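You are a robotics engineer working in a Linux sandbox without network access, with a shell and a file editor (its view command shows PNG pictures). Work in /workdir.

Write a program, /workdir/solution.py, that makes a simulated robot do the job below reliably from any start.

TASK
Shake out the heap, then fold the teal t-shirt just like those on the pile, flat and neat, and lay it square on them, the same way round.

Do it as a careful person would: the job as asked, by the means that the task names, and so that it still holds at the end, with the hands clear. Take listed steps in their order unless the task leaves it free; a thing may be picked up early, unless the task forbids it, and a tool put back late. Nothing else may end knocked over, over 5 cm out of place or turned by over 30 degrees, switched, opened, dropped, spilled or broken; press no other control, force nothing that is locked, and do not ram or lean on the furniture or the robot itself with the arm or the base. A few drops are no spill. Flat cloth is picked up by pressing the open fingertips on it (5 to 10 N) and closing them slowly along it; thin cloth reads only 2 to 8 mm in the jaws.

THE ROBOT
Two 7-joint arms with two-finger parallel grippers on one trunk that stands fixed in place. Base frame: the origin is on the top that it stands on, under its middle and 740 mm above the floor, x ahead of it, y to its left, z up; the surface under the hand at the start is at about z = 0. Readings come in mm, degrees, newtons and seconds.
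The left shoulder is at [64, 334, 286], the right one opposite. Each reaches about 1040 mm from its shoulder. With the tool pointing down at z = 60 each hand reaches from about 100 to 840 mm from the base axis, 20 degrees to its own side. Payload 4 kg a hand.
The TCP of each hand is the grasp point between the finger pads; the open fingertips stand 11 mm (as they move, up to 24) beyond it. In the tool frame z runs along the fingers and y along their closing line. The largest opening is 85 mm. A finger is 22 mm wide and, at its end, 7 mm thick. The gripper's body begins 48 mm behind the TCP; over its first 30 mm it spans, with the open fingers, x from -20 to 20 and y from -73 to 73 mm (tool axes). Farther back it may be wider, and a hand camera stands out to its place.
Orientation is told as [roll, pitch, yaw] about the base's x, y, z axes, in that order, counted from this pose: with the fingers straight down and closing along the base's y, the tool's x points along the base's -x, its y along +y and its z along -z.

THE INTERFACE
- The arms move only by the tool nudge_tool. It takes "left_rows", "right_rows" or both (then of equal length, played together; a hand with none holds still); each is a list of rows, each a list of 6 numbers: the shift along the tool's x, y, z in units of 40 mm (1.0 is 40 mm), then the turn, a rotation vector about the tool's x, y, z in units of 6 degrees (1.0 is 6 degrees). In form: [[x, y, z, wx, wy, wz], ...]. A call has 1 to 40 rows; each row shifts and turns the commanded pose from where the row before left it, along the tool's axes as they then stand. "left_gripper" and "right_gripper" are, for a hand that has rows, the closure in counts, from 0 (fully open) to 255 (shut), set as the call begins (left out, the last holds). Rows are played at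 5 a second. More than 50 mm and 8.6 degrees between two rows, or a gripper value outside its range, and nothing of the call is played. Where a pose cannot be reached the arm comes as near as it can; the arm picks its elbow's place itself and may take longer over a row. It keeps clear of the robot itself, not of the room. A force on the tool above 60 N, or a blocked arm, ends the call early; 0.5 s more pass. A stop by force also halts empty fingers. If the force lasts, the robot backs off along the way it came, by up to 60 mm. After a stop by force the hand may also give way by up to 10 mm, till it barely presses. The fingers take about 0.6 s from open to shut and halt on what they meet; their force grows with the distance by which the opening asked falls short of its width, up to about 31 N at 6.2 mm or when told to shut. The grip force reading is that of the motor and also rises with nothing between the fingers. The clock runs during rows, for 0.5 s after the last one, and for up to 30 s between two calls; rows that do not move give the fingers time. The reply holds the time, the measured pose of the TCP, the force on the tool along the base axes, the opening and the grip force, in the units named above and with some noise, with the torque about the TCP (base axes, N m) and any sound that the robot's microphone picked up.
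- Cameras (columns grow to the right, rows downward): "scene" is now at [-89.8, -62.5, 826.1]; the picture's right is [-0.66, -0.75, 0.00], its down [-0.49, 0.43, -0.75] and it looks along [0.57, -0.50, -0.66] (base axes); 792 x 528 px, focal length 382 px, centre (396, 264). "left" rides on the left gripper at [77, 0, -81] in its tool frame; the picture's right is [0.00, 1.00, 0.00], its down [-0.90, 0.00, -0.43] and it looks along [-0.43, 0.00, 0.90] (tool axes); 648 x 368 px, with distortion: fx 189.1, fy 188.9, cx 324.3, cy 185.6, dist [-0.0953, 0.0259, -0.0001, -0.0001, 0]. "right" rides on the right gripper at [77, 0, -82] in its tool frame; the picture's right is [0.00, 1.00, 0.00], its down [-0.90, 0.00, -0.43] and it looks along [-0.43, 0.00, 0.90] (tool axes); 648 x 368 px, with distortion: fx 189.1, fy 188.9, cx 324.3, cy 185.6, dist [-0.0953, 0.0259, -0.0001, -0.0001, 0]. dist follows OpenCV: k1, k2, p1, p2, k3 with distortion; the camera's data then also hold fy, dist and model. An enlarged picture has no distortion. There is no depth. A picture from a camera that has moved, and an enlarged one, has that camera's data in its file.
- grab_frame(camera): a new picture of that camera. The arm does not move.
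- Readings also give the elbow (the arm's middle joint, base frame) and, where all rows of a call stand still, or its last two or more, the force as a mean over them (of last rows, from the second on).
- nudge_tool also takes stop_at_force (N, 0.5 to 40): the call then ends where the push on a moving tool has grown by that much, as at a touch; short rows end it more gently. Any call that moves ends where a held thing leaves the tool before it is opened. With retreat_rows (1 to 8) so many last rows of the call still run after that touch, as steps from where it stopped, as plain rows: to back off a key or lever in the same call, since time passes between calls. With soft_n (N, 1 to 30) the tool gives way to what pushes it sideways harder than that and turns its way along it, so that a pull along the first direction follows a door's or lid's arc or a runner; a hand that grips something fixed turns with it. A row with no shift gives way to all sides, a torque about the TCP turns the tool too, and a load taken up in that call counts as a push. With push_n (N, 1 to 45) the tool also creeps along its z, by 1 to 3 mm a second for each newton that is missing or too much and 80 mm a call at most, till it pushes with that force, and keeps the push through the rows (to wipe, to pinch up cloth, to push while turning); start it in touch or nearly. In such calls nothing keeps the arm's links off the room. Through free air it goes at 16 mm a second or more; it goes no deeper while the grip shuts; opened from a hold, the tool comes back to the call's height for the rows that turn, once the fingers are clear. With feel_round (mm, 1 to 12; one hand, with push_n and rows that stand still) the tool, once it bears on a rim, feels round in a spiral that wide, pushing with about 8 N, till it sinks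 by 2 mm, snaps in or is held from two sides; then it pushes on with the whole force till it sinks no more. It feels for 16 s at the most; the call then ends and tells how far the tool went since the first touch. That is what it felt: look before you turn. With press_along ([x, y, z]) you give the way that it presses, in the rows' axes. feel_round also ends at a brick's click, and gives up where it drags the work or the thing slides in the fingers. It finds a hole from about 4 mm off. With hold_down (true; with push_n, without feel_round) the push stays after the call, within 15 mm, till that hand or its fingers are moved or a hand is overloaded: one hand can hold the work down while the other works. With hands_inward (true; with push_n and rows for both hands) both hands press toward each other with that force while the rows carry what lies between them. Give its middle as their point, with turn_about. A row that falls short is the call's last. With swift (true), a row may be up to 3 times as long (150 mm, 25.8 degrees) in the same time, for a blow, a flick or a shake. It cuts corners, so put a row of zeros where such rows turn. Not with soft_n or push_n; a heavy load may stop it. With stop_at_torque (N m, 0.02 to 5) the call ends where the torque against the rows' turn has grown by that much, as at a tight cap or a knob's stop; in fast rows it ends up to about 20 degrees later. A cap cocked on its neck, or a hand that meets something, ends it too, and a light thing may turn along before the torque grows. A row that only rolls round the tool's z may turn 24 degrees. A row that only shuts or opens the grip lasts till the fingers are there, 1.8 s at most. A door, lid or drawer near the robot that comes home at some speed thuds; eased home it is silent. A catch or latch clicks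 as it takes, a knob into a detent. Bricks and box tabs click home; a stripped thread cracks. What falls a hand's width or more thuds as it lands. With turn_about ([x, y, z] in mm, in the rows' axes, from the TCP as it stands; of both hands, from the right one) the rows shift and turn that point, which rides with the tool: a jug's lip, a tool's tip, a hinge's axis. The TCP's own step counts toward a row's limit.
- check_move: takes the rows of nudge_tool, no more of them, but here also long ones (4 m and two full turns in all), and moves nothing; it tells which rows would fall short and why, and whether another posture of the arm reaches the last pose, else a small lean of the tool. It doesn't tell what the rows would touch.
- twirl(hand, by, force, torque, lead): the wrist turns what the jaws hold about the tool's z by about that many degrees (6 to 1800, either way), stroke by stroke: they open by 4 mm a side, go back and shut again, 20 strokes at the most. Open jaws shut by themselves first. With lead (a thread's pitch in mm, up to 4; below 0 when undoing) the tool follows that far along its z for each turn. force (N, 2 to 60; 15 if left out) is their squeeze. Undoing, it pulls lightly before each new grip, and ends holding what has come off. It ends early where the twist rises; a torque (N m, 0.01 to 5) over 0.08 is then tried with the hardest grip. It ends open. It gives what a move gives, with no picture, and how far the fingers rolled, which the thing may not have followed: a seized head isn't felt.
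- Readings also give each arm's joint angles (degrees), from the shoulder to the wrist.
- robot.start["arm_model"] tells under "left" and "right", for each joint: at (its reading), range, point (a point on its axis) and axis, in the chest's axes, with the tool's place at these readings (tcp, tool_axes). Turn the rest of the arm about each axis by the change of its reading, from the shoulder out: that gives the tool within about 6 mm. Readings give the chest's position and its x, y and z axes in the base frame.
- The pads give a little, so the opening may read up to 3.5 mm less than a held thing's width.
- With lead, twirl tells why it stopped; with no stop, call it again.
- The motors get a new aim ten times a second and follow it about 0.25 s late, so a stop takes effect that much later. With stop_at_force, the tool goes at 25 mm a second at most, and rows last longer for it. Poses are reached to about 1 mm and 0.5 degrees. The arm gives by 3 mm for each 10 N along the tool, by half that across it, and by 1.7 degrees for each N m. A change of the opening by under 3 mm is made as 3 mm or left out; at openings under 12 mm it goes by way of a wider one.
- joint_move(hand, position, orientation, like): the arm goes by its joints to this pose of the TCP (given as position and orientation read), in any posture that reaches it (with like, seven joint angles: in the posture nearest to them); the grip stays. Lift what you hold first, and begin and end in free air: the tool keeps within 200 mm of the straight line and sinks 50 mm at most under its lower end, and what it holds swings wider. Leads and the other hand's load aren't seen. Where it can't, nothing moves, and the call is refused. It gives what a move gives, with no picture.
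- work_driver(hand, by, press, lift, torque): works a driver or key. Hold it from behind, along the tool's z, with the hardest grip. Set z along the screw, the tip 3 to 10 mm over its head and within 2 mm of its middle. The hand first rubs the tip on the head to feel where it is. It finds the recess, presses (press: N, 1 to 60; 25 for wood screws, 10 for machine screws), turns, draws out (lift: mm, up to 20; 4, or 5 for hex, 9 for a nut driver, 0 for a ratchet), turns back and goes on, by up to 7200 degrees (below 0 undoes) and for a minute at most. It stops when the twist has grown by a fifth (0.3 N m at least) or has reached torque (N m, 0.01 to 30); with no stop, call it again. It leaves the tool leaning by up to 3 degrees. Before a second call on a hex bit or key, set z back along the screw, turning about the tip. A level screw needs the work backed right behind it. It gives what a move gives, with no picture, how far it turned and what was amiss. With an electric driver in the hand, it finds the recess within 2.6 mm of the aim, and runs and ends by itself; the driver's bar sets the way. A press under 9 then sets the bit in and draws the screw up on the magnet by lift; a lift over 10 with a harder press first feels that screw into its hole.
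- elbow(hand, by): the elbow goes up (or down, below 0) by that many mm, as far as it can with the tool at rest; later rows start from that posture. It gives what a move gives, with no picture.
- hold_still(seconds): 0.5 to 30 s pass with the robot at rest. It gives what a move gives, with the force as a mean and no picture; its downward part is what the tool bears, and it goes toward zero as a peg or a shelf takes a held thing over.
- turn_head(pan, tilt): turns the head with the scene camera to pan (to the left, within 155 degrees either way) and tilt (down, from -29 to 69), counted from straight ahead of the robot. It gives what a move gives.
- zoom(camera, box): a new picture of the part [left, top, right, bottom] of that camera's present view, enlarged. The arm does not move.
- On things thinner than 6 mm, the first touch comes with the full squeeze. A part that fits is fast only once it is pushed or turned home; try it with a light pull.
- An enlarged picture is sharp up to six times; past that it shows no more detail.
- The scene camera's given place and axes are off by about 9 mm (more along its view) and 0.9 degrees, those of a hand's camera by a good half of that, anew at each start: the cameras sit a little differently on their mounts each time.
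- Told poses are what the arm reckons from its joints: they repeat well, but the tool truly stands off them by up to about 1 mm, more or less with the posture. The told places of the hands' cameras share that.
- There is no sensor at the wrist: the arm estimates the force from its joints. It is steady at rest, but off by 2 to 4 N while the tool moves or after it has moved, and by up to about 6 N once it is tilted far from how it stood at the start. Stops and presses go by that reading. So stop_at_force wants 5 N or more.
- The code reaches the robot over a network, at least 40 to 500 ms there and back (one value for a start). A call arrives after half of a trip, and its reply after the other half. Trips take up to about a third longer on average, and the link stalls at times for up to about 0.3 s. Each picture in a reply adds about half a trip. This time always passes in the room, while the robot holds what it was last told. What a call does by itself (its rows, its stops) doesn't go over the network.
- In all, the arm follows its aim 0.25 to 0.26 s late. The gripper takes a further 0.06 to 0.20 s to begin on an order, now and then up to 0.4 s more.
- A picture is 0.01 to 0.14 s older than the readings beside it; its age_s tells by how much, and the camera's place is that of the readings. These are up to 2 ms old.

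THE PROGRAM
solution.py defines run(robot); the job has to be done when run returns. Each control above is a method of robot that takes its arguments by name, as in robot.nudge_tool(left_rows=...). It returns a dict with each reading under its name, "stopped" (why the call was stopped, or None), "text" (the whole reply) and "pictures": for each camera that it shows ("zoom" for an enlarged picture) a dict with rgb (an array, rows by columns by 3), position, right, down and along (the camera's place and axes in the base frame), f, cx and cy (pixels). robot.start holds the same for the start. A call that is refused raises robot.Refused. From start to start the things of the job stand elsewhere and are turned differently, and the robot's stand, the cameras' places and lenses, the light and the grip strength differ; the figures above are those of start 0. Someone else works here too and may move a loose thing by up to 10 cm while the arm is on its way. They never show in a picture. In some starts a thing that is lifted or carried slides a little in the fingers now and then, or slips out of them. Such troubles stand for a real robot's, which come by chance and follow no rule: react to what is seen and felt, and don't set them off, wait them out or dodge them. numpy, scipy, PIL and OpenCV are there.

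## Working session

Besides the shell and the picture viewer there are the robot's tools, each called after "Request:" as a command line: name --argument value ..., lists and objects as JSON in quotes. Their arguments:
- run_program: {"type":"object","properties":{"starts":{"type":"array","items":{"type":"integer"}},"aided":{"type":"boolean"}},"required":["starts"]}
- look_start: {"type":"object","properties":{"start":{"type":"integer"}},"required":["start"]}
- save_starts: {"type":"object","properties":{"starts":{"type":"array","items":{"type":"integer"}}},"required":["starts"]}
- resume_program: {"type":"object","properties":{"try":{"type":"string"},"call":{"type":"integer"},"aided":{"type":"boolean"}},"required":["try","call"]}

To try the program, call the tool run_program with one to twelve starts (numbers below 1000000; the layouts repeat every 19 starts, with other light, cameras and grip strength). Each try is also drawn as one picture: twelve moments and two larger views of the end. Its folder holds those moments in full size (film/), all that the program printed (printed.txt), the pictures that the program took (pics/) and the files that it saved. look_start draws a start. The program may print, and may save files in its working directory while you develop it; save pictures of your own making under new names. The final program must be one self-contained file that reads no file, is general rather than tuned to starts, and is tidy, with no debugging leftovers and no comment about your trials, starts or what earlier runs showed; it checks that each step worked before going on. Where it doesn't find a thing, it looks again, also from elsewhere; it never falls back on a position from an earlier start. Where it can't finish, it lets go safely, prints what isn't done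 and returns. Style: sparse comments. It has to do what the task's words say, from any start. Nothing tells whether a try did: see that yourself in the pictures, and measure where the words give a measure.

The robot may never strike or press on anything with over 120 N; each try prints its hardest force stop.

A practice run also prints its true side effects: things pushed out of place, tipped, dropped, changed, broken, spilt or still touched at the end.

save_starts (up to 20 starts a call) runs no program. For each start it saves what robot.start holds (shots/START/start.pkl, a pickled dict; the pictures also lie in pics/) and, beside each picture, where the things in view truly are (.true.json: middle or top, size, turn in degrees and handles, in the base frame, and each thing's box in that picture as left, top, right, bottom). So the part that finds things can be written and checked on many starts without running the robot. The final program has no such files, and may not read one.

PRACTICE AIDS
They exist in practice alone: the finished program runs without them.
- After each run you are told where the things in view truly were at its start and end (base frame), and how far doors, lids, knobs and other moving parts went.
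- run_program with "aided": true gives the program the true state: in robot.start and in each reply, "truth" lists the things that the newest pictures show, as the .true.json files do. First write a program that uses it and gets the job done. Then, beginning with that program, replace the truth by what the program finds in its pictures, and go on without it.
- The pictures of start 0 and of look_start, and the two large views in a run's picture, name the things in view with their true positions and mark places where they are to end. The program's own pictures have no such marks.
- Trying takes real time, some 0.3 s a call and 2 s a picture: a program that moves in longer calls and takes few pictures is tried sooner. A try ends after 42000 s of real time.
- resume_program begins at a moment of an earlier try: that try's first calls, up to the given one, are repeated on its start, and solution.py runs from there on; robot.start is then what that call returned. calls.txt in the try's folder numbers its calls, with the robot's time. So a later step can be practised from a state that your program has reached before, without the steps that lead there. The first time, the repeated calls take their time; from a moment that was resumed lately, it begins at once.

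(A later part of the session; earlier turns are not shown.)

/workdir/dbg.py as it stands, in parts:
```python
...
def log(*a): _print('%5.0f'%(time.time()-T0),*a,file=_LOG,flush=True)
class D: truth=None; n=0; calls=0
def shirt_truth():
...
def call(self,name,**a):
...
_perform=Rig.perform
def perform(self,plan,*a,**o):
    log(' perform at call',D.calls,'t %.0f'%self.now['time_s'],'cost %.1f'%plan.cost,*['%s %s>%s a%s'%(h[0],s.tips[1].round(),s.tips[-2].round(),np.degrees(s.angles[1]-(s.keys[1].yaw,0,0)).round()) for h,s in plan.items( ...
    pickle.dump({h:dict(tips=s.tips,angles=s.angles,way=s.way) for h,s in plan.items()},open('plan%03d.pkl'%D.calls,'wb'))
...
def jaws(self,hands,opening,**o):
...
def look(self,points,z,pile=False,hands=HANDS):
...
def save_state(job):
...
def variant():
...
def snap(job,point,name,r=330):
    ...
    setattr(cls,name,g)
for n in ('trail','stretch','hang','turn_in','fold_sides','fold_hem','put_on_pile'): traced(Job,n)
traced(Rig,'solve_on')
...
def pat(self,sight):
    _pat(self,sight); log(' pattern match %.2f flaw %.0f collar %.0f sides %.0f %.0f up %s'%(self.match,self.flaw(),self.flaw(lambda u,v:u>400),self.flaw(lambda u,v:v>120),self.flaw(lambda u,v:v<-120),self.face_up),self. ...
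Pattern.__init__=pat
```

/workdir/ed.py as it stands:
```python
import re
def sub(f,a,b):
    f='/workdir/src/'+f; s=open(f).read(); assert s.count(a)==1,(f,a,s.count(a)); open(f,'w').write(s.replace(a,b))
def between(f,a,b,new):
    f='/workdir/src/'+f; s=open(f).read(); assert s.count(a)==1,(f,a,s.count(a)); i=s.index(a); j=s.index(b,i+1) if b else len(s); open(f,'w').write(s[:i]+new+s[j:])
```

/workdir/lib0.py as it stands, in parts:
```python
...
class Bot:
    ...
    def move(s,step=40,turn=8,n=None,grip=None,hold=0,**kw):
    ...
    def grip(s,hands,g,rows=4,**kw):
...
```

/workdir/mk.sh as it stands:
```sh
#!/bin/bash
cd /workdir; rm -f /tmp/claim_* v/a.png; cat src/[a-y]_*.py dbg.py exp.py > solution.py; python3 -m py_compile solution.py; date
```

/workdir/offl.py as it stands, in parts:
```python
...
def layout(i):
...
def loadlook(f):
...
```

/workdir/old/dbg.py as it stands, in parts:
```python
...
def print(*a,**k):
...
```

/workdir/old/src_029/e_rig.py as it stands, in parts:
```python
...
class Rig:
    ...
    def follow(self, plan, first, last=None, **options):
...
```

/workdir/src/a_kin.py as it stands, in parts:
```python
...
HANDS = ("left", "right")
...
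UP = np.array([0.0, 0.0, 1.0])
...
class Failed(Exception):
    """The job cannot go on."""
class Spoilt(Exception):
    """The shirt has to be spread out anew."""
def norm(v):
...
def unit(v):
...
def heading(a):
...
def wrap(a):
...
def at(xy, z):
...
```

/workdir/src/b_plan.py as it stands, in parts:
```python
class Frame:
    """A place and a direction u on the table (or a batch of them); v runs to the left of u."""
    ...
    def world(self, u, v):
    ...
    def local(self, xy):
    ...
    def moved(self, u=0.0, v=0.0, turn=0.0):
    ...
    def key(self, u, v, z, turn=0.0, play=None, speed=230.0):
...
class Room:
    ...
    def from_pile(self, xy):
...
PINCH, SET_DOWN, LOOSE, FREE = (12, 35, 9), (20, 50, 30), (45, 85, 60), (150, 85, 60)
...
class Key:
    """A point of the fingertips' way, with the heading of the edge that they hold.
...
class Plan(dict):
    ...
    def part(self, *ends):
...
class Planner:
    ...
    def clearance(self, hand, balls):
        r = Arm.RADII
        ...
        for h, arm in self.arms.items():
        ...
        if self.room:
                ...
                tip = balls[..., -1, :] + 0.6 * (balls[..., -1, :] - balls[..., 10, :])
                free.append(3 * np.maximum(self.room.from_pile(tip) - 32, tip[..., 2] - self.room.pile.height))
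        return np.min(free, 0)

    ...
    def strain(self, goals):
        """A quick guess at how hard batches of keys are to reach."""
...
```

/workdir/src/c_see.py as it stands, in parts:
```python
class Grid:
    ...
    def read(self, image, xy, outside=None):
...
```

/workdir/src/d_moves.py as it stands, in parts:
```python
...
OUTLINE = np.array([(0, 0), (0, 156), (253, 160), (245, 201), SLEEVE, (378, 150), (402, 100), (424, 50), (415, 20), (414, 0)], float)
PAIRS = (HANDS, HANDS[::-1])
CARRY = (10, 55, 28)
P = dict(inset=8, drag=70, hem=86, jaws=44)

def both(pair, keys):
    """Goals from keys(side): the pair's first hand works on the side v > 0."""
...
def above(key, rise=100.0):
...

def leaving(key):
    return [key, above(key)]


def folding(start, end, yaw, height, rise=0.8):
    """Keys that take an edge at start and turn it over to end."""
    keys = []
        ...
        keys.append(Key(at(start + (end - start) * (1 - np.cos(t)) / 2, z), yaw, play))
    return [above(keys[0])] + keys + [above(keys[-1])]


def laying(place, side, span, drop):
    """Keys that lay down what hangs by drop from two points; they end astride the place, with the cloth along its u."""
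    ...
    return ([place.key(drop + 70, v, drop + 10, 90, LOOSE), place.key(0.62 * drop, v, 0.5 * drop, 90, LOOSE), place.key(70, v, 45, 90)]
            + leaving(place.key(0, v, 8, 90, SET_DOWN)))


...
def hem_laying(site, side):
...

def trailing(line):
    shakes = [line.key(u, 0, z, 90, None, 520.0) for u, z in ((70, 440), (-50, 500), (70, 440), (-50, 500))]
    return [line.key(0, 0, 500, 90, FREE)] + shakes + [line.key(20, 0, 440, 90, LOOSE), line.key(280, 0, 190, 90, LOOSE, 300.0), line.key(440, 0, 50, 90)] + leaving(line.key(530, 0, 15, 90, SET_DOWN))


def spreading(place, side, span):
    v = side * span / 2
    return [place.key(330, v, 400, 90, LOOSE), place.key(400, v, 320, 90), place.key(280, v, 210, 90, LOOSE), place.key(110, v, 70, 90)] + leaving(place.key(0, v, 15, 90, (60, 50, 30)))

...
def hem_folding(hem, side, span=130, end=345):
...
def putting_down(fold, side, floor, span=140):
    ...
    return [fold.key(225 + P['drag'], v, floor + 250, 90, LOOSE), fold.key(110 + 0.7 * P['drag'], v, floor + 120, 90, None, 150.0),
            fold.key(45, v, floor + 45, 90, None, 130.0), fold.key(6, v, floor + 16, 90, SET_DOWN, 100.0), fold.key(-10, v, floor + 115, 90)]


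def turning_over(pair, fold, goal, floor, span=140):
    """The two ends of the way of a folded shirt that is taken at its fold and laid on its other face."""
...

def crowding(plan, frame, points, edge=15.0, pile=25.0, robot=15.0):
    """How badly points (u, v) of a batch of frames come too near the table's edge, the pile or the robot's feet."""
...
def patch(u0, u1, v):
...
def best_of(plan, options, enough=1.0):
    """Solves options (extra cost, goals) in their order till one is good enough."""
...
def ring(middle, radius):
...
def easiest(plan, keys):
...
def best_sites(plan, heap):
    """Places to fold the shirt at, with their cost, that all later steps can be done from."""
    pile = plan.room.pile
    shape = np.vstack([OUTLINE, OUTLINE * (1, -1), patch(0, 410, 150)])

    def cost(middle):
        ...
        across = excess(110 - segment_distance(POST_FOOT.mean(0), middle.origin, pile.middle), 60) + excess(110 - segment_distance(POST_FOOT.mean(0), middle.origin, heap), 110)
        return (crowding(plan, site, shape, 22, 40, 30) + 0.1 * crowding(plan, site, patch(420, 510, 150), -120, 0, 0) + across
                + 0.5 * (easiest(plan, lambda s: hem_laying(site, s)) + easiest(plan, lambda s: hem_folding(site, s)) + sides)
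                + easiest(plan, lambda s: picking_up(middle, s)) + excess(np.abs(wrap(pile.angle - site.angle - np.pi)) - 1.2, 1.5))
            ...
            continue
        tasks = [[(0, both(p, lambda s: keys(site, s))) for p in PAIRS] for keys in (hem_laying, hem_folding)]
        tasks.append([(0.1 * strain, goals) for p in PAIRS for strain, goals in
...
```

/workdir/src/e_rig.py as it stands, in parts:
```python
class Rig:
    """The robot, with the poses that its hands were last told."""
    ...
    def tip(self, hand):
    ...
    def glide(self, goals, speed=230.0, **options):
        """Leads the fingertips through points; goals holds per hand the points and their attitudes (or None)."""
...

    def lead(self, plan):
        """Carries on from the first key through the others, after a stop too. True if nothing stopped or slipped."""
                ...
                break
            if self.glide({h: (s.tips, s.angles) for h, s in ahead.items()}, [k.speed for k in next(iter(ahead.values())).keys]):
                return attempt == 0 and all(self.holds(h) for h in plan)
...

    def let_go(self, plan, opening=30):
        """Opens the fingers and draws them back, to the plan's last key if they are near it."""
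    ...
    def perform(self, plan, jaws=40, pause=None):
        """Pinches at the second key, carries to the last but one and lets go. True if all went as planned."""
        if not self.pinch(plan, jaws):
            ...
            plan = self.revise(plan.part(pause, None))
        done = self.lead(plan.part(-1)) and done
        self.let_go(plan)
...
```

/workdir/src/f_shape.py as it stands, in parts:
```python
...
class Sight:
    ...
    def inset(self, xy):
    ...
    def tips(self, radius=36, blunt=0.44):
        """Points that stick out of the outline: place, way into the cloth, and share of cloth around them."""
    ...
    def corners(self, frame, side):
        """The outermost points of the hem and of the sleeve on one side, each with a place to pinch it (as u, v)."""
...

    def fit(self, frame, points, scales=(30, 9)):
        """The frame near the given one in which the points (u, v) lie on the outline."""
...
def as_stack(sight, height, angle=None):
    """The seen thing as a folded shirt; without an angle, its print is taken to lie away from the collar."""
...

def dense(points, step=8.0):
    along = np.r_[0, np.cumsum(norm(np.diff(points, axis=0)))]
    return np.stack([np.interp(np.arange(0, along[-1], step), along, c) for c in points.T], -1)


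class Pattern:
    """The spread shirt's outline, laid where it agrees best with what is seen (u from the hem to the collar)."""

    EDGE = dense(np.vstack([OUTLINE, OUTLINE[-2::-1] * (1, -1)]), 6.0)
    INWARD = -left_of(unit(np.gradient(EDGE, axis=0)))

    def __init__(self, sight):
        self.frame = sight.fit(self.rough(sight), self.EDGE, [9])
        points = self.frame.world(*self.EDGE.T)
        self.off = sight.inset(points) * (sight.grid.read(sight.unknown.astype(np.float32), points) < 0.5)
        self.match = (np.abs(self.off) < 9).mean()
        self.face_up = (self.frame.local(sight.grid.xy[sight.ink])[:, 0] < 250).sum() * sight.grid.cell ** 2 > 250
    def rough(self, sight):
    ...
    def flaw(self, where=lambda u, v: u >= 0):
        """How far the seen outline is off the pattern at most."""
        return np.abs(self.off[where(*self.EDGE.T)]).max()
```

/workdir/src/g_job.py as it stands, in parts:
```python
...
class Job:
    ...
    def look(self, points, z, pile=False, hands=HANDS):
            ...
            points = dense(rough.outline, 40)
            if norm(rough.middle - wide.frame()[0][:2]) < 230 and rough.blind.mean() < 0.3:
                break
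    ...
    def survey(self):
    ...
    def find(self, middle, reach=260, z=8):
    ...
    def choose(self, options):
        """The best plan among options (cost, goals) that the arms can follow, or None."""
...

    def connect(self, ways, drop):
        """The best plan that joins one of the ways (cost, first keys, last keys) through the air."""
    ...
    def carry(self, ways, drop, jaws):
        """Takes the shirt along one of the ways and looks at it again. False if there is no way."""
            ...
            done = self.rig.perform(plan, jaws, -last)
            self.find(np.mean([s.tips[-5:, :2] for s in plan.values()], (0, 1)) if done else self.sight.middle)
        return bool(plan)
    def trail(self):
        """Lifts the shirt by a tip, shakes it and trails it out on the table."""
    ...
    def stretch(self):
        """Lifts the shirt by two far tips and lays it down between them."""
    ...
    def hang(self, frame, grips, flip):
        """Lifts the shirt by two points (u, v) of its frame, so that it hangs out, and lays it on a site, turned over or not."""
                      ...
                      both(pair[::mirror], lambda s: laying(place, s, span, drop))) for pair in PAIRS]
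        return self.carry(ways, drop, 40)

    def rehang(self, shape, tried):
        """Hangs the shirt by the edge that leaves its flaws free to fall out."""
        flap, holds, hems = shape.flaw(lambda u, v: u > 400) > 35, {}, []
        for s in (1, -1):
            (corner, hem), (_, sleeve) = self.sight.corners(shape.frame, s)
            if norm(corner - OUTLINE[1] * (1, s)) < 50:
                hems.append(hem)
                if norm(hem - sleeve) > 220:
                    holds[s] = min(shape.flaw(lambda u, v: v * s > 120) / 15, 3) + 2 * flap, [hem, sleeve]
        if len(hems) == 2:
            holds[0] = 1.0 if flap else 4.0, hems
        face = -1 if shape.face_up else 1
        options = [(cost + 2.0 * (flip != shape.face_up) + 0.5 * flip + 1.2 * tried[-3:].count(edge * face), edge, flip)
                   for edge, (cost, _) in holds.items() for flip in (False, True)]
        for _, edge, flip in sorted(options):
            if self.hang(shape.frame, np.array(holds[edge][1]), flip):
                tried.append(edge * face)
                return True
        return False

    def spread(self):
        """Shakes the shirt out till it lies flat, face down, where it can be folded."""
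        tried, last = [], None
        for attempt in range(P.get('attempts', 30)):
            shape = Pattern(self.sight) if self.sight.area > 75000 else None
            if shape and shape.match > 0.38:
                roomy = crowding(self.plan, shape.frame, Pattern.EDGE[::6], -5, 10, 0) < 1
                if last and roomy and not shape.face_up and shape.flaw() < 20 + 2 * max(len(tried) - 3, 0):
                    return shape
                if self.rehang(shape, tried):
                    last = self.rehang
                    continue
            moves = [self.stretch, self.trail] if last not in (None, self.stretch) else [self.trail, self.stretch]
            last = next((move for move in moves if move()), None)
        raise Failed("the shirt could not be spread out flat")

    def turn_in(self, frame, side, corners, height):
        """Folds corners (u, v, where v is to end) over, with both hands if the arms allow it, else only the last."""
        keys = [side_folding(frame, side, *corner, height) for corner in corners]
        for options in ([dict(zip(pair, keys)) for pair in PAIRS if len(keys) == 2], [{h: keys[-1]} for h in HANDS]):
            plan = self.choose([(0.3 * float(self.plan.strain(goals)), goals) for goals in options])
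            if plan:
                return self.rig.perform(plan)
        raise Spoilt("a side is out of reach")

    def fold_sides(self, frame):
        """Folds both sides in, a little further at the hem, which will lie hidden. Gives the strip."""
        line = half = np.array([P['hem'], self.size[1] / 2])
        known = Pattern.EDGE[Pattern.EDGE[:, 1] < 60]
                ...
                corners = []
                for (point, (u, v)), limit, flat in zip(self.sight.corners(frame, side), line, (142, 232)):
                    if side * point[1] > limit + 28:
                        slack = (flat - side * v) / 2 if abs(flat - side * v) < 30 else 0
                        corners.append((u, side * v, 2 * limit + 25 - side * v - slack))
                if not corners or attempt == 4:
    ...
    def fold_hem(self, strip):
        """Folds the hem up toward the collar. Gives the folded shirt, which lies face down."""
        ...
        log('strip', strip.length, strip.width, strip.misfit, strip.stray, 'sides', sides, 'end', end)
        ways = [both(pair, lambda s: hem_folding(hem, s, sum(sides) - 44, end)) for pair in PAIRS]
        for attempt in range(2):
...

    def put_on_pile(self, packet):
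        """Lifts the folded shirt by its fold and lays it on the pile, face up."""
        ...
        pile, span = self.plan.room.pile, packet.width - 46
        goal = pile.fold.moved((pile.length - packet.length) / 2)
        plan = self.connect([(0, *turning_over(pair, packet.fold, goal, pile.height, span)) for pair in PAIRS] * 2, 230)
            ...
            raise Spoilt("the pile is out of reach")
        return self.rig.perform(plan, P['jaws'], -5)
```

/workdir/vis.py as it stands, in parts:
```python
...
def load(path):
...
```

View /workdir/v/a.png

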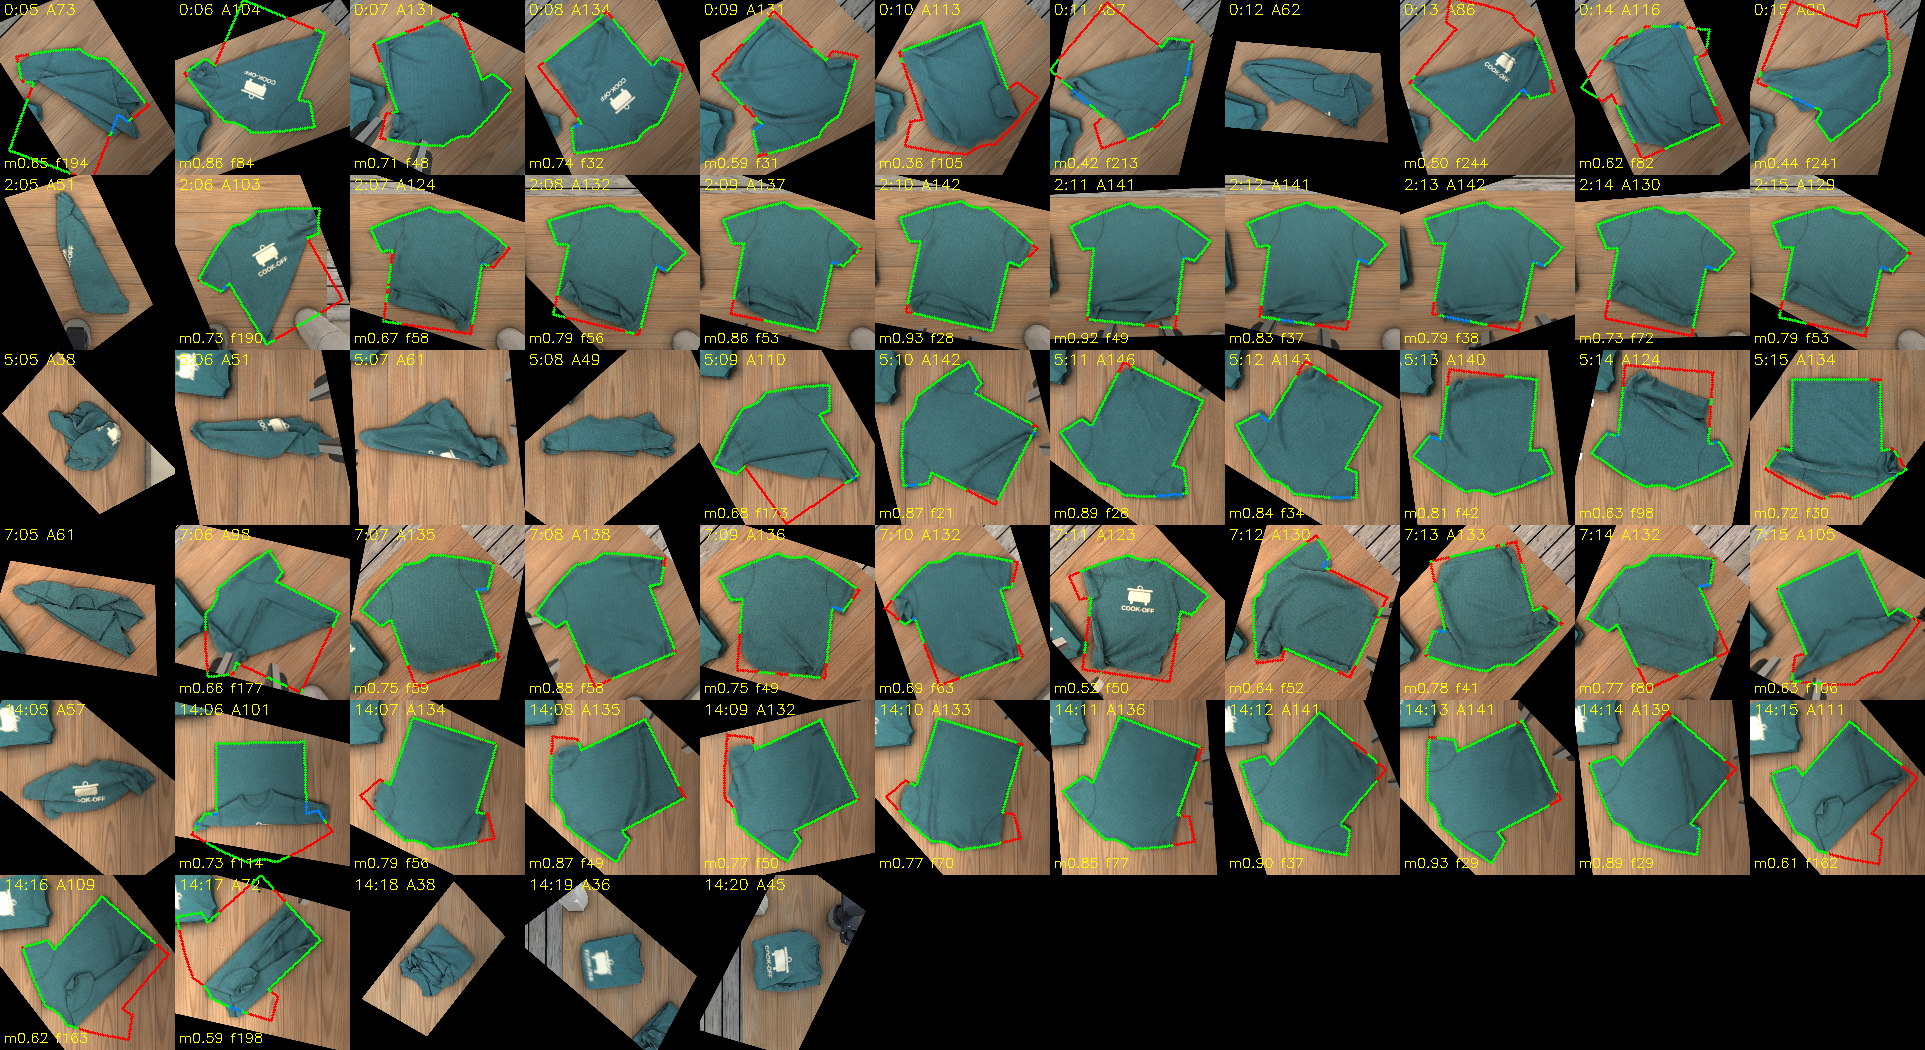

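```bash
cd /workdir && mkdir -p old/r030 && cp src/* exp.py dbg.py old/r030/ && python3 - <<'E'
from ed import *
d='d_moves.py'
sub(d,"P = dict(inset=8, drag=70, hem=86, jaws=44)","P = dict(inset=8, drag=70, hem=86, jaws=44, comb=45, grip=14, gather=34, shoulder=135)")
sub(d,"PAIRS = (HANDS, HANDS[::-1])","PAIRS = (HANDS, HANDS[::-1])")
between(d,"def leaving(key):","def folding",'''def leaving(key, way):
    """Keys that let go at key and stroke the pinched cloth flat along way."""
    end = Key(key.tip + at(way, 0), key.yaw, None, 80.0)
    return [key, end, above(end)]


''')
sub(d,"return [above(keys[0])] + keys + [above(keys[-1])]","return [above(keys[0])] + keys[:-1] + leaving(keys[-1], P['comb'] * unit(end - start))")
sub(d,"+ leaving(place.key(0, v, 8, 90, SET_DOWN)))","+ leaving(place.key(0, v, 8, 90, SET_DOWN), -P.get('laycomb', 45) * heading(place.angle)))")
sub(d,"leaving(line.key(530, 0, 15, 90, SET_DOWN))","leaving(line.key(510, 0, 15, 90, SET_DOWN), 30 * heading(line.angle))")
sub(d,"leaving(place.key(0, v, 15, 90, (60, 50, 30)))","leaving(place.key(0, v, 12, 90, (60, 50, 30)), -30 * heading(place.angle))")
sub(d,'''fold.key(45, v, floor + 45, 90, None, 130.0), fold.key(6, v, floor + 16, 90, SET_DOWN, 100.0), fold.key(-10, v, floor + 115, 90)]''',
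'''fold.key(45, v, floor + 45, 90, None, 130.0), fold.key(6, v, floor + 16, 90, SET_DOWN, 100.0),
            fold.key(-6, v, floor + 45, 90, None, 80.0), fold.key(-10, v, floor + 115, 90)]''')
sub(d,'''def trailing(line):''','''def shoulder_laying(site, side):
    return laying(site.moved(370, 0, np.pi), side, 270, 380)


def trailing(line):''')
sub(d,'''def crowding(plan''','''def dense(points, step=8.0):
    along = np.r_[0, np.cumsum(norm(np.diff(points, axis=0)))]
    return np.stack([np.interp(np.arange(0, along[-1], step), along, c) for c in points.T], -1)


def mirrored(half):
    return np.vstack([half, half[-2::-1] * (1, -1)])


HULL = dense(mirrored(OUTLINE[[0, 1, 4, 6, 7, 9]]), 35)


def crowding(plan''')
between('f_shape.py',"def dense(","class Pattern","")
sub('f_shape.py',"dense(np.vstack([OUTLINE, OUTLINE[-2::-1] * (1, -1)]), 6.0)","dense(mirrored(OUTLINE), 6.0)")
sub(d,"shape = np.vstack([OUTLINE, OUTLINE * (1, -1), patch(0, 410, 150)])","shape = np.vstack([HULL, mirrored(OUTLINE), patch(0, 410, 150)])")
sub(d,"0.1 * crowding(plan, site, patch(420, 510, 150), -120, 0, 0)","0.1 * crowding(plan, site, patch(-70, 0, 150) + patch(420, 490, 150), -120, 0, 0)")
sub(d,"0.5 * (easiest(plan, lambda s: hem_laying(site, s)) + easiest(plan, lambda s: hem_folding(site, s)) + sides)",
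 "0.4 * (sum(easiest(plan, lambda s: keys(site, s)) for keys in (hem_laying, shoulder_laying, hem_folding)) + sides)")
sub(d,"for keys in (hem_laying, hem_folding)]","for keys in (shoulder_laying, hem_folding)]")
sub('b_plan.py',"self.room.from_pile(tip) - 32","self.room.from_pile(tip) - 40")
e='e_rig.py'
between(e,"    def let_go(","    def perform",'''    def let_go(self, plan, opening=26):
        """Opens the fingers and draws them back, by the plan's last two keys if they are near them."""
        self.jaws(plan, opening)
        if all(norm(s.tips[-3] - self.tip(h)) < 20 for h, s in plan.items()) and self.follow(plan.part(-2, None)):
            return
        self.glide({h: (at(self.tip(h), max(self.tip(h)[2] + 1, 120)), None) for h in plan})

''')
sub(e,'''    def lead(self, plan):''','''    def follow(self, plan):
        return self.glide({h: (s.tips, s.angles) for h, s in plan.items()}, [k.speed for k in next(iter(plan.values())).keys])

    def lead(self, plan):''')
sub(e,"if self.glide({h: (s.tips, s.angles) for h, s in ahead.items()}, [k.speed for k in next(iter(ahead.values())).keys]):","if self.follow(ahead):")
sub(e,"carries to the last but one and lets go","carries to the last but two and lets go")
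sub(e,"done = self.lead(plan.part(-1)) and done","done = self.lead(plan.part(-2)) and done")
E
cat > t_sites.py <<'E'
from offl import *
import sys
from multiprocessing import Pool
heaps=pickle.load(open('piles.pkl','rb'))[1]
def one(i):
    Pl=layout(i); t=time.time(); pile=Pl.room.pile
    try: S=best_sites(Pl,np.array(heaps[i][:2],float))
    except Failed: S=[]
    out=[]
    for c,f in S[:3]:
        ok=''
        side=lambda k:(lambda site,s: laying(site.moved(165,k*185,-k*np.radians(73)),s,315,400))
        for n,keys in (('h',hem_laying),('l',side(1)),('r',side(-1))):
            b=best_of(Pl,sorted([(0,both(p,lambda s: keys(f,s))) for p in PAIRS],key=lambda o:float(Pl.strain(o[1]))))
            ok+=n if b.fault==0 else '-'
        out.append((round(float(c),1),*f.world(210,0).round().astype(int).tolist(),int(np.degrees(f.angle)),ok))
    return i,S,'%d pile %s %.0f | n%d %s  %.0fs'%(i,pile.middle.round(),np.degrees(pile.angle),len(S),out,time.time()-t)
if __name__=='__main__':
    with Pool(2) as p: R=p.map(one,range(19),1)
    for r in R: print(r[2])
    pickle.dump({i:[(c,f.origin,float(f.angle)) for c,f in S] for i,S,_ in R},open('sites.pkl','wb'))
E
python3 - <<'E'
import pickle,glob,numpy as np
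P=pickle.load(open('/workdir/piles.pkl','rb'))
for d in sorted(glob.glob('/workdir/runs/0[23][089]_start*')):
    fs=sorted(glob.glob(d+'/look*.pkl'))
    if not fs: continue
    i=int(d.split('start')[1])%19
    T=[t for t in pickle.load(open(fs[min(2,len(fs)-1)],'rb'))['truth'] or [] if 'folded' in t['name']]
    if len(T)==2:
        t=max(T,key=lambda t:t['centre'][2])
        print(d[14:],np.round(P[0][i]),t['centre'][:2],(t['yaw']+90+180)%360-180)
E
```

```text
028_start10 [ 219  219 -120] [213.0, 218.0] -119.0
028_start14 [-146  184  -83] [-181.0, 188.0] -82.0
028_start2 [ 348  332 -175] [339.0, 342.0] -171.0
028_start7 [364. 169. 216.] [364.0, 169.0] -144.0
028_start8 [-162  186 -108] [-174.0, 194.0] -111.0
030_start12 [ 371. -113.  158.] [371.0, -113.0] 158.0
030_start3 [ 332  282 -152] [345.0, 291.0] -147.0
030_start4 [392. -25. 149.] [392.0, -25.0] 149.0
030_start7 [364. 169. 216.] [364.0, 169.0] -144.0
```

```bash
cd /workdir && python3 - <<'E'
import pickle,glob,json,numpy as np
for i in range(19):
    S=set()
    for f in glob.glob(f'/workdir/shots/{i}/pics/*.true.json'):
        J=json.load(open(f)); J=J if isinstance(J,list) else J.get('things',J)
        for t in J:
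            if isinstance(t,dict) and 'folded' in t['name'] and t['centre'][2]>20: S.add((*t['centre'][:2],(t['yaw']+270)%360-180))
    R=set()
    for d in sorted(glob.glob('/workdir/runs/0*_start*')):
        if int(d.split('start')[1])%19!=i: continue
        for f in sorted(glob.glob(d+'/look*.pkl'))[:3]:
            try: T=pickle.load(open(f,'rb'))['truth'] or []
            except Exception: continue
            for t in T:
                if 'folded' in t['name'] and t['centre'][2]>20: R.add((*t['centre'][:2],(t['yaw']+270)%360-180))
    print(i,S,R)
E
```

```text
0 {(420.0, 12.0, -111.0)} {(420.0, 12.0, -111.0)}
1 {(207.0, -36.0, -136.0)} {(207.0, -36.0, -136.0)}
2 set() {(339.0, 342.0, -171.0)}
3 set() {(345.0, 291.0, -147.0)}
4 {(392.0, -25.0, 149.0)} {(392.0, -25.0, 149.0)}
5 set() {(-177.0, 236.0, -95.0)}
6 {(246.0, 3.0, -146.0)} set()
7 {(364.0, 169.0, -144.0)} {(364.0, 169.0, -144.0)}
8 set() {(-174.0, 194.0, -111.0)}
9 {(366.0, -37.0, 150.0)} set()
10 set() {(213.0, 218.0, -119.0)}
11 {(255.0, -22.0, -156.0)} set()
12 {(371.0, -113.0, 158.0)} {(371.0, -113.0, 158.0)}
13 {(395.0, -2.0, -139.0)} set()
14 set() {(-181.0, 188.0, -82.0)}
15 set() {(377.0, 285.0, 169.0)}
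16 set() set()
17 set() set()
18 {(362.0, 158.0, 179.0)} {(362.0, 158.0, 179.0)}
```

```bash
cd /workdir && python3 - <<'E'
import pickle
P=pickle.load(open('piles.pkl','rb'))
for i,v in {2:(339,342,-171),3:(345,291,-147),5:(-177,236,-95),8:(-174,194,-111),10:(213,218,-119),14:(-181,188,-82),15:(377,285,169)}.items(): P[0][i]=v
pickle.dump(P,open('piles.pkl','wb'))
E
timeout 570 python3 t_sites.py
```

```text
0 pile [420.  12.] 249 | n5 [(3.7, 533, -369, 12, 'h-r'), (4.9, 513, -368, -163, 'h-r'), (5.0, 619, -321, 36, 'h--')]  15s
1 pile [207. -36.] 224 | n1 [(8.3, 415, -272, 28, 'hlr')]  35s
2 pile [339. 342.] -171 | n5 [(1.4, 344, -31, -2, 'h-r'), (1.9, 314, -102, -26, 'hlr'), (2.5, 311, -84, 45, 'hlr')]  13s
3 pile [345. 291.] -147 | n5 [(1.7, 323, -99, -15, 'hlr'), (2.3, 315, -117, -38, 'h-r'), (2.4, 344, -110, 109, 'hlr')]  12s
4 pile [392. -25.] 149 | n5 [(6.5, 349, 373, 3, 'hl-'), (7.6, 348, -419, -8, 'h--'), (7.7, 359, 365, 180, 'hl-')]  17s
5 pile [-177.  236.] -95 | n4 [(4.7, -403, -82, -186, 'hlr'), (4.9, -421, -115, 164, 'hlr'), (6.3, -440, -88, 140, 'hlr')]  21s
6 pile [246.   3.] 214 | n5 [(2.3, 444, -284, 13, 'h-r'), (3.0, 498, -296, 37, 'h--'), (3.9, 474, -334, 189, 'h--')]  14s
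7 pile [364. 169.] 216 | n5 [(1.6, 499, -147, 18, 'h-r'), (3.4, 395, -229, 20, 'h-r'), (4.1, 473, -220, -160, 'hlr')]  14s
8 pile [-174.  194.] -111 | n5 [(4.5, -425, -110, 164, 'hlr'), (6.8, -456, -94, 141, 'hlr'), (7.5, -369, -147, 187, 'hl-')]  22s
9 pile [366. -37.] 150 | n5 [(7.0, 342, 385, 6, 'hl-'), (7.7, 347, 365, -177, 'hl-'), (8.2, 339, -413, -12, 'h--')]  22s
10 pile [213. 218.] -119 | n5 [(1.3, 446, -74, 40, 'h-r'), (2.4, 441, -97, -29, '-lr'), (2.5, 441, -137, -149, 'hl-')]  14s
11 pile [255. -22.] 204 | n4 [(4.0, 398, -339, 3, 'h-r'), (6.3, 488, -273, 28, 'hlr'), (8.5, 509, -326, 61, 'h--')]  34s
12 pile [ 371. -113.] 158 | n4 [(6.4, 353, 355, 0, 'hlr'), (7.8, 355, 357, -179, 'hl-'), (9.1, 335, 267, 171, 'hlr')]  23s
13 pile [395.  -2.] 221 | n5 [(2.6, 547, -322, 24, 'h-r'), (4.4, 503, -361, 1, 'h-r'), (5.8, 539, -372, -157, 'h--')]  16s
14 pile [-181.  188.] -82 | n4 [(4.6, -439, -114, 163, 'hlr'), (7.8, -456, -91, 134, 'hlr'), (8.2, -487, -51, -166, '-lr')]  28s
15 pile [377. 285.] 169 | n5 [(1.7, 314, -79, -21, 'hlr'), (3.1, 324, -113, 111, 'hlr'), (3.1, 308, -99, 42, 'hlr')]  12s
16 pile [-179.  235.] -80 | n4 [(4.0, -430, -108, 162, 'hlr'), (5.6, -369, -128, 189, 'hl-'), (6.1, -466, -45, -164, '-lr')]  28s
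17 pile [-186.  212.] -88 | n5 [(4.4, -423, -116, 164, 'hlr'), (5.8, -391, -136, 187, 'hl-'), (6.8, -452, -95, 141, 'hlr')]  20s
18 pile [362. 158.] 179 | n5 [(4.0, 330, -181, -19, 'hlr'), (5.1, 320, -219, -42, '--r'), (5.2, 325, -201, 94, 'hlr')]  21s
```

```bash
cd /workdir && python3 - <<'E'
from ed import *
g='g_job.py'; f='f_shape.py'
sub(f,'''    def fit(self, frame''','''    def grip(self, point, inward, inset):
        """The first place on a line through point that lies by inset within the cloth."""
        line = point + np.arange(-20, 60)[:, None] * inward
        return line[(self.inset(line) >= inset).argmax()]

    def fit(self, frame''')
sub(f,'''        self.off = sight.inset(points) * (sight.grid.read(sight.unknown.astype(np.float32), points) < 0.5)
''','''        unseen = sight.blind[norm(points[:, None] - sight.outline).argmin(1)] & (sight.grid.read(sight.unknown.astype(np.float32), points) > 0.5)
        self.off = sight.inset(points) * ~unseen
''')
sub(f,'''        return np.abs(self.off[where(*self.EDGE.T)]).max()''','''        return np.abs(self.off[where(*self.EDGE.T)]).max()

    def untidiness(self):
        """The worst flaw as a share of what is bearable there; corners and sleeves get folded away."""
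        u, v = np.abs(self.EDGE.T)
        bearable = np.select([u > 395, (u < 3) & (v < 110), (u > 60) & (u < 230)], [12, 18, 22], 38)
        return np.abs(self.off / bearable).max()''')
sub(g,"s.tips[-5:, :2]","s.tips[-6:-2, :2]")
sub(g,"return self.carry(ways, drop, 40)","return self.carry(ways, drop, P['gather'])")
between(g,"    def rehang(","    def turn_in",'''    def rehang(self, shape, tried):
        """Hangs the shirt by the edge that leaves its flaws free to fall out."""
        frame, holds, hems = shape.frame, {}, []
        flap, rumpled = shape.flaw(lambda u, v: u > 400) > 20, shape.flaw(lambda u, v: u < 230) > 22
        for s in (1, -1):
            (corner, hem), (_, sleeve) = self.sight.corners(frame, s)
            if norm(corner - OUTLINE[1] * (1, s)) < 50:
                hems.append(hem)
                if norm(hem - sleeve) > 220:
                    holds[s] = min(shape.flaw(lambda u, v: v * s > 120) / 15, 3) + 2 * flap + rumpled, [hem, sleeve]
        if len(hems) == 2:
            holds[2] = 1.0 if flap else 4.0, hems
        if shape.flaw(lambda u, v: (u > 372) & (abs(v) > 90)) < 25:
            v = P['shoulder']
            holds[3] = 4 * flap + P.get('sh', 2) * (not rumpled), [frame.local(self.sight.grip(frame.world(np.interp(v, OUTLINE[7:3:-1, 1], OUTLINE[7:3:-1, 0]), s * v), -heading(frame.angle), P['grip'])) for s in (1, -1)]
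        options = [(cost + 2.0 * (flip != shape.face_up) + 0.5 * flip + 1.2 * tried[-3:].count((edge, shape.face_up)), edge, flip)
                   for edge, (cost, _) in holds.items() for flip in (False, True)]
        for _, edge, flip in sorted(options):
            log(' try edge', edge, 'flip', flip)
            if self.hang(frame, np.array(holds[edge][1]), flip):
                tried.append((edge, shape.face_up))
                return True
        return False

    def foldable(self, frame):
        """Whether the shirt has room where it lies and the arms can fold and lift it there."""
        if crowding(self.plan, frame, HULL, -5, 10, 0) > 1:
            return False
        pile = self.plan.room.pile
        return (self.easiest([both(pair, lambda s: hem_folding(frame, s)) for pair in PAIRS])
                and self.connect([(0, *turning_over(pair, frame.moved(200), pile.fold, pile.height)) for pair in PAIRS] * 2, 230))

    def spread(self):
        """Shakes the shirt out till it lies flat, face down, where it can be folded."""
        tried, last = [], None
        for attempt in range(P.get('attempts', 30)):
            shape = Pattern(self.sight) if self.sight.area > 75000 else None
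            if shape and shape.match > 0.38:
                if last and not shape.face_up and shape.untidiness() < 1 + 0.1 * max(len(tried) - 3, 0) and P.get('ok', bool)(tried or [0]) and self.foldable(shape.frame):
                    return shape
                if self.rehang(shape, tried):
                    last = self.rehang
                    continue
            moves = [self.stretch, self.trail] if last not in (None, self.stretch) else [self.trail, self.stretch]
            last = next((move for move in moves if move()), None)
        raise Failed("the shirt could not be spread out flat")

''')
sub(g,'''    def connect(self, ways, drop):''','''    def easiest(self, ways):
        return self.choose([(0.3 * float(self.plan.strain(goals)), goals) for goals in 2 * ways])

    def connect(self, ways, drop):''')
sub(g,"plan = self.choose([(0.3 * float(self.plan.strain(goals)), goals) for goals in options])","plan = self.easiest(options)")
sub(g,"return self.rig.perform(plan)\n        raise Spoilt(\"a side","return self.rig.perform(plan, P['gather'])\n        raise Spoilt(\"a side")
sub(g,"for (point, (u, v)), limit, flat in zip(self.sight.corners(frame, side), line, (142, 232)):","for (point, (u, v)), limit, flat, bend in zip(self.sight.corners(frame, side), line, (142, 232), P.get('bend', (26, 42))):")
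sub(g,"2 * limit + 25 - side * v - slack","2 * limit + bend - side * v - slack")
sub(g,"np.array([P['hem'], self.size[1] / 2])","np.array([P['hem'], self.size[1] / 2 - 3])")
between(g,"        ways = [both(pair, lambda s: hem_folding(hem, s, sum(sides) - 44, end))","    def put_on_pile",'''        plan = self.easiest([both(pair, lambda s: hem_folding(hem, s, sum(sides) - 44, end)) for pair in PAIRS])
        if not plan:
            raise Spoilt("the hem is out of reach")
        self.rig.perform(plan, P['gather'])
        self.find(strip.world(-110, 0), 200, 18)
        packet = as_stack(self.sight, 35, strip.angle)
        log('packet', packet.length, packet.width, packet.misfit, packet.stray)
        if np.abs(np.array([packet.length, packet.width]) - self.size).max() > 30 or packet.stray > 20:
            raise Spoilt("the hem did not fold up neatly")
        return packet

''')
sub(g,"goal = pile.fold.moved((pile.length - packet.length) / 2)","goal = pile.fold.moved((pile.length - packet.length) / 2 + 18)")
sub(g,"return self.rig.perform(plan, P['jaws'], -5)","return self.rig.perform(plan, P['jaws'], -6)")
sub(g,"and rough.blind.mean() < 0.3:","and rough.blind.mean() < 0.1:")
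s=open('dbg.py').read()
s=s.replace("log(' pattern match %.2f flaw %.0f collar %.0f sides %.0f %.0f up %s'%(self.match,self.flaw(),","log(' pattern match %.2f untidy %.1f flaw %.0f collar %.0f sides %.0f %.0f up %s'%(self.match,self.untidiness(),self.flaw(),")
s=s.replace("for n in ('trail',","for n in ('foldable','trail',").replace("s.tips[-2].round()","s.tips[-3].round()")
open('dbg.py','w').write(s)
E
cat > exp.py <<'E'
@guarded
def run(robot):
    V=variant()
    P.update(shoulder=(105,135,160)[V%3],laycomb=(45,2)[V//3%2],drag=(70,130)[V//6%2],hem=(84,70)[V%2],attempts=9,slip=25,sh=0,ok=lambda t:any(e!=0 and e[0]==3 for e in t)); log('P',P)
    job=Job(robot)
    job.survey(); save_state(job)
    p=job.plan.room.pile
    log('pile',p.middle,np.degrees(p.angle).round(1),round(p.length),round(p.width))
    log('sites',[(round(c,1),f.world(210,0).round(),np.degrees(f.angle).round()) for c,f in job.sites])
    shape=job.spread()
    strip=job.fold_sides(shape.frame)
    packet=job.fold_hem(strip)
    rev=Rig.revise
    def revise(self,plan):
        snap(job,np.mean([self.tip(h) for h in HANDS],0)-110*UP,'hang',190); log('hang',p.local(np.array(shirt_truth()['own_corners'])) if shirt_truth() else None)
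        for h in HANDS: cv2.imwrite('snap_hang_%s.png'%h,np.array(self.call('grab_frame',camera=h)['pictures'][h]['rgb'])[:,:,::-1])
        return rev(self,plan)
    Rig.revise=revise
    job.put_on_pile(packet)
    s=job.look(ring(p.middle,150),58,True)
    r=as_stack(s,70,p.angle); log('end',r.length,r.width,r.misfit,r.stray,p.local(r.middle)+(p.length/2,0),np.degrees(wrap(r.angle-p.angle)))
    log([t for t in D.truth if 'teal' in t['name']])
    snap(job,at(p.middle,50),'end',170)
E
cat t_pol.py | head -40; ./mk.sh
```

```text
from offl import *
def log(*a): print(*a)
class Fake(Job):
    def __init__(s,i,sight):
        s.plan=layout(i); s.sight=sight; s.size=np.array([229.,189]); s.rig=s
        s.sites=[(c,Frame(o,a)) for c,o,a in pickle.load(open('sites.pkl','rb'))[i]]
    def perform(s,plan,*a): print('   perform cost %.1f'%plan.cost,*['%s %s>%s'%(h[0],x.tips[1].round(),x.tips[-2].round()) for h,x in plan.items()]); s.last=plan; return True
    def find(s,*a): pass
for i,k in ((3,8),(1,8),(1,11),(5,7),(7,9),(10,8),(2,6),(2,5)):
    s=loadlook('runs/028_start%d/look%02d.pkl'%(i,k)); j=Fake(i,s); t=time.time(); print(i,k)
    if s.area>75000:
        sh=Pattern(s); tr=[]; print(' ',sh.match,sh.flaw(),sh.face_up,j.rehang(sh,tr),tr,time.time()-t)
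        if i==3:
            try: j.fold_sides(sh.frame)
            except Spoilt as e: print(e)
    else: print(j.stretch(),j.trail(),time.time()-t)
    p=j.last.part(1,None).part(-5,None); print('  foresee',j.plan.foresee(j.last,{h:x.way[0] for h,x in j.last.items()},None))
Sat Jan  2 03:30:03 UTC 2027
```

```bash
cd /workdir && cat > t_pol.py <<'E'
from offl import *
def log(*a): print(*a)
class Fake(Job):
    def __init__(s,i,sight):
        s.plan=layout(i); s.sight=sight; s.size=np.array([229.,189]); s.rig=s
        s.sites=[(c,Frame(o,a)) for c,o,a in pickle.load(open('sites.pkl','rb'))[i]]
    def perform(s,plan,*a): print('   perform cost %.1f'%plan.cost,*['%s %s>%s'%(h[0],x.tips[1].round(),x.tips[-3].round()) for h,x in plan.items()]); s.last=plan; return True
    def find(s,*a): pass
if __name__=='__main__':
  for i,k in ((3,7),(3,6),(0,6),(5,9),(7,6),(2,9),(2,5),(14,6),(3,9)):
    s=loadlook('runs/030_start%d/look%02d.pkl'%(i,k)); j=Fake(i,s); t=time.time(); print(i,k)
    if s.area>75000:
        sh=Pattern(s); tr=[]; print(' ',sh.match,sh.untidiness(),sh.face_up,j.rehang(sh,tr),tr,time.time()-t)
        if (i,k)==(3,7):
            print(bool(j.foldable(sh.frame)))
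            try: j.fold_sides(sh.frame)
            except Spoilt as e: print(e)
    elif (i,k)==(3,9):
        try: j.fold_hem(as_stack(s,20,np.radians(-14)))
        except Spoilt as e: print(e)
    else: print(j.stretch(),j.trail(),time.time()-t)
E
python3 t_pol.py 2>&1 | cut -c1-200
```

```text
3 7
 try edge 1 flip False
   perform cost 0.8 l [484. 134.  -1.]>[483.  92.   8.] r [172. 122.  -1.]>[168.  85.   8.]
  0.9816849816849816 0.39829343294260494 False True [(1, np.False_)] 1.1013684272766113
True
   perform cost 0.0 r [172. 122.   0.]>[152.  46.  10.] l [484. 134.   0.]>[426. -89.  10.]
   perform cost 0.0 r [172. 122.   0.]>[152.  48.  10.] l [484. 134.   0.]>[423. -91.  10.]
   perform cost 0.0 r [172. 122.   0.]>[152.  48.  10.] l [484. 134.   0.]>[423. -91.  10.]
   perform cost 0.0 r [172. 122.   0.]>[152.  48.  10.] l [484. 134.   0.]>[423. -91.  10.]
side 1 line [86.  91.5] got [154.  212.2]
a side did not fold straight
3 6
 try edge 3 flip True
   perform cost 0.3 l [193. 101.  -1.]>[506.  -8.   8.] r [ 218. -168.   -1.]>[ 443. -274.    8.]
  0.608058608058608 6.9963896863476425 True True [(3, np.True_)] 1.0219800472259521
0 6
 try edge 3 flip True
   perform cost 0.4 l [ 528. -108.   -1.]>[ 656. -202.    8.] r [ 421. -356.   -1.]>[ 719. -468.    8.]
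  0.663003663003663 8.764949404320472 True True [(3, np.True_)] 1.0089111328125
5 9
 try edge 3 flip False
 try edge -1 flip False
   perform cost 2.0 r [-619. -283.   -1.]>[-195. -113.    8.] l [-309. -181.   -1.]>[-381.  158.    8.]
  0.684981684981685 7.6916703896797 False True [(-1, np.False_)] 13.47585391998291
7 6
 try edge -1 flip False
   perform cost 0.7 l [ 362. -403.   -1.]>[ 359. -346.    8.] r [ 564. -172.   -1.]>[ 669. -328.    8.]
  0.5934065934065934 8.272259277324297 False True [(-1, np.False_)] 6.189377307891846
2 9
 try edge 3 flip False
   perform cost 0.1 r [ 455. -221.   -1.]>[ 492. -174.    8.] l [517.  43.  -1.]>[511.  99.   8.]
  0.8644688644688645 1.6376594423891273 False True [(3, np.False_)] 1.0333046913146973
2 5
   perform cost 0.4 l [  90. -172.    0.]>[  30. -155.   12.] r [483.  57.   0.]>[ 456. -312.   12.]
   perform cost 0.2 l [483.  57.   0.]>[ 328. -282.   15.]
True True 1.7160263061523438
14 6
 try edge 2 flip False
   perform cost 0.6 r [-370. -221.   -1.]>[-294. -305.    8.] l [-381.   59.   -1.]>[-217.  -32.    8.]
  0.5384615384615384 11.187362092163104 False True [(2, np.False_)] 1.105379343032837
3 9
strip 430.08777310467565 164.83282647530314 4.386913286962789 6.170401682987247 sides [np.float64(73.27266772113192), np.float64(73.36248340373045)] end 354.1755462093513
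   perform cost 0.4 l [141.  43.   0.]>[470. -51.  22.] r [113. -55.   0.]>[ 441. -150.   22.]
packet 430.08777310467565 164.83282647530314 4.386913286962789 6.170401682987247
the hem did not fold up neatly
```

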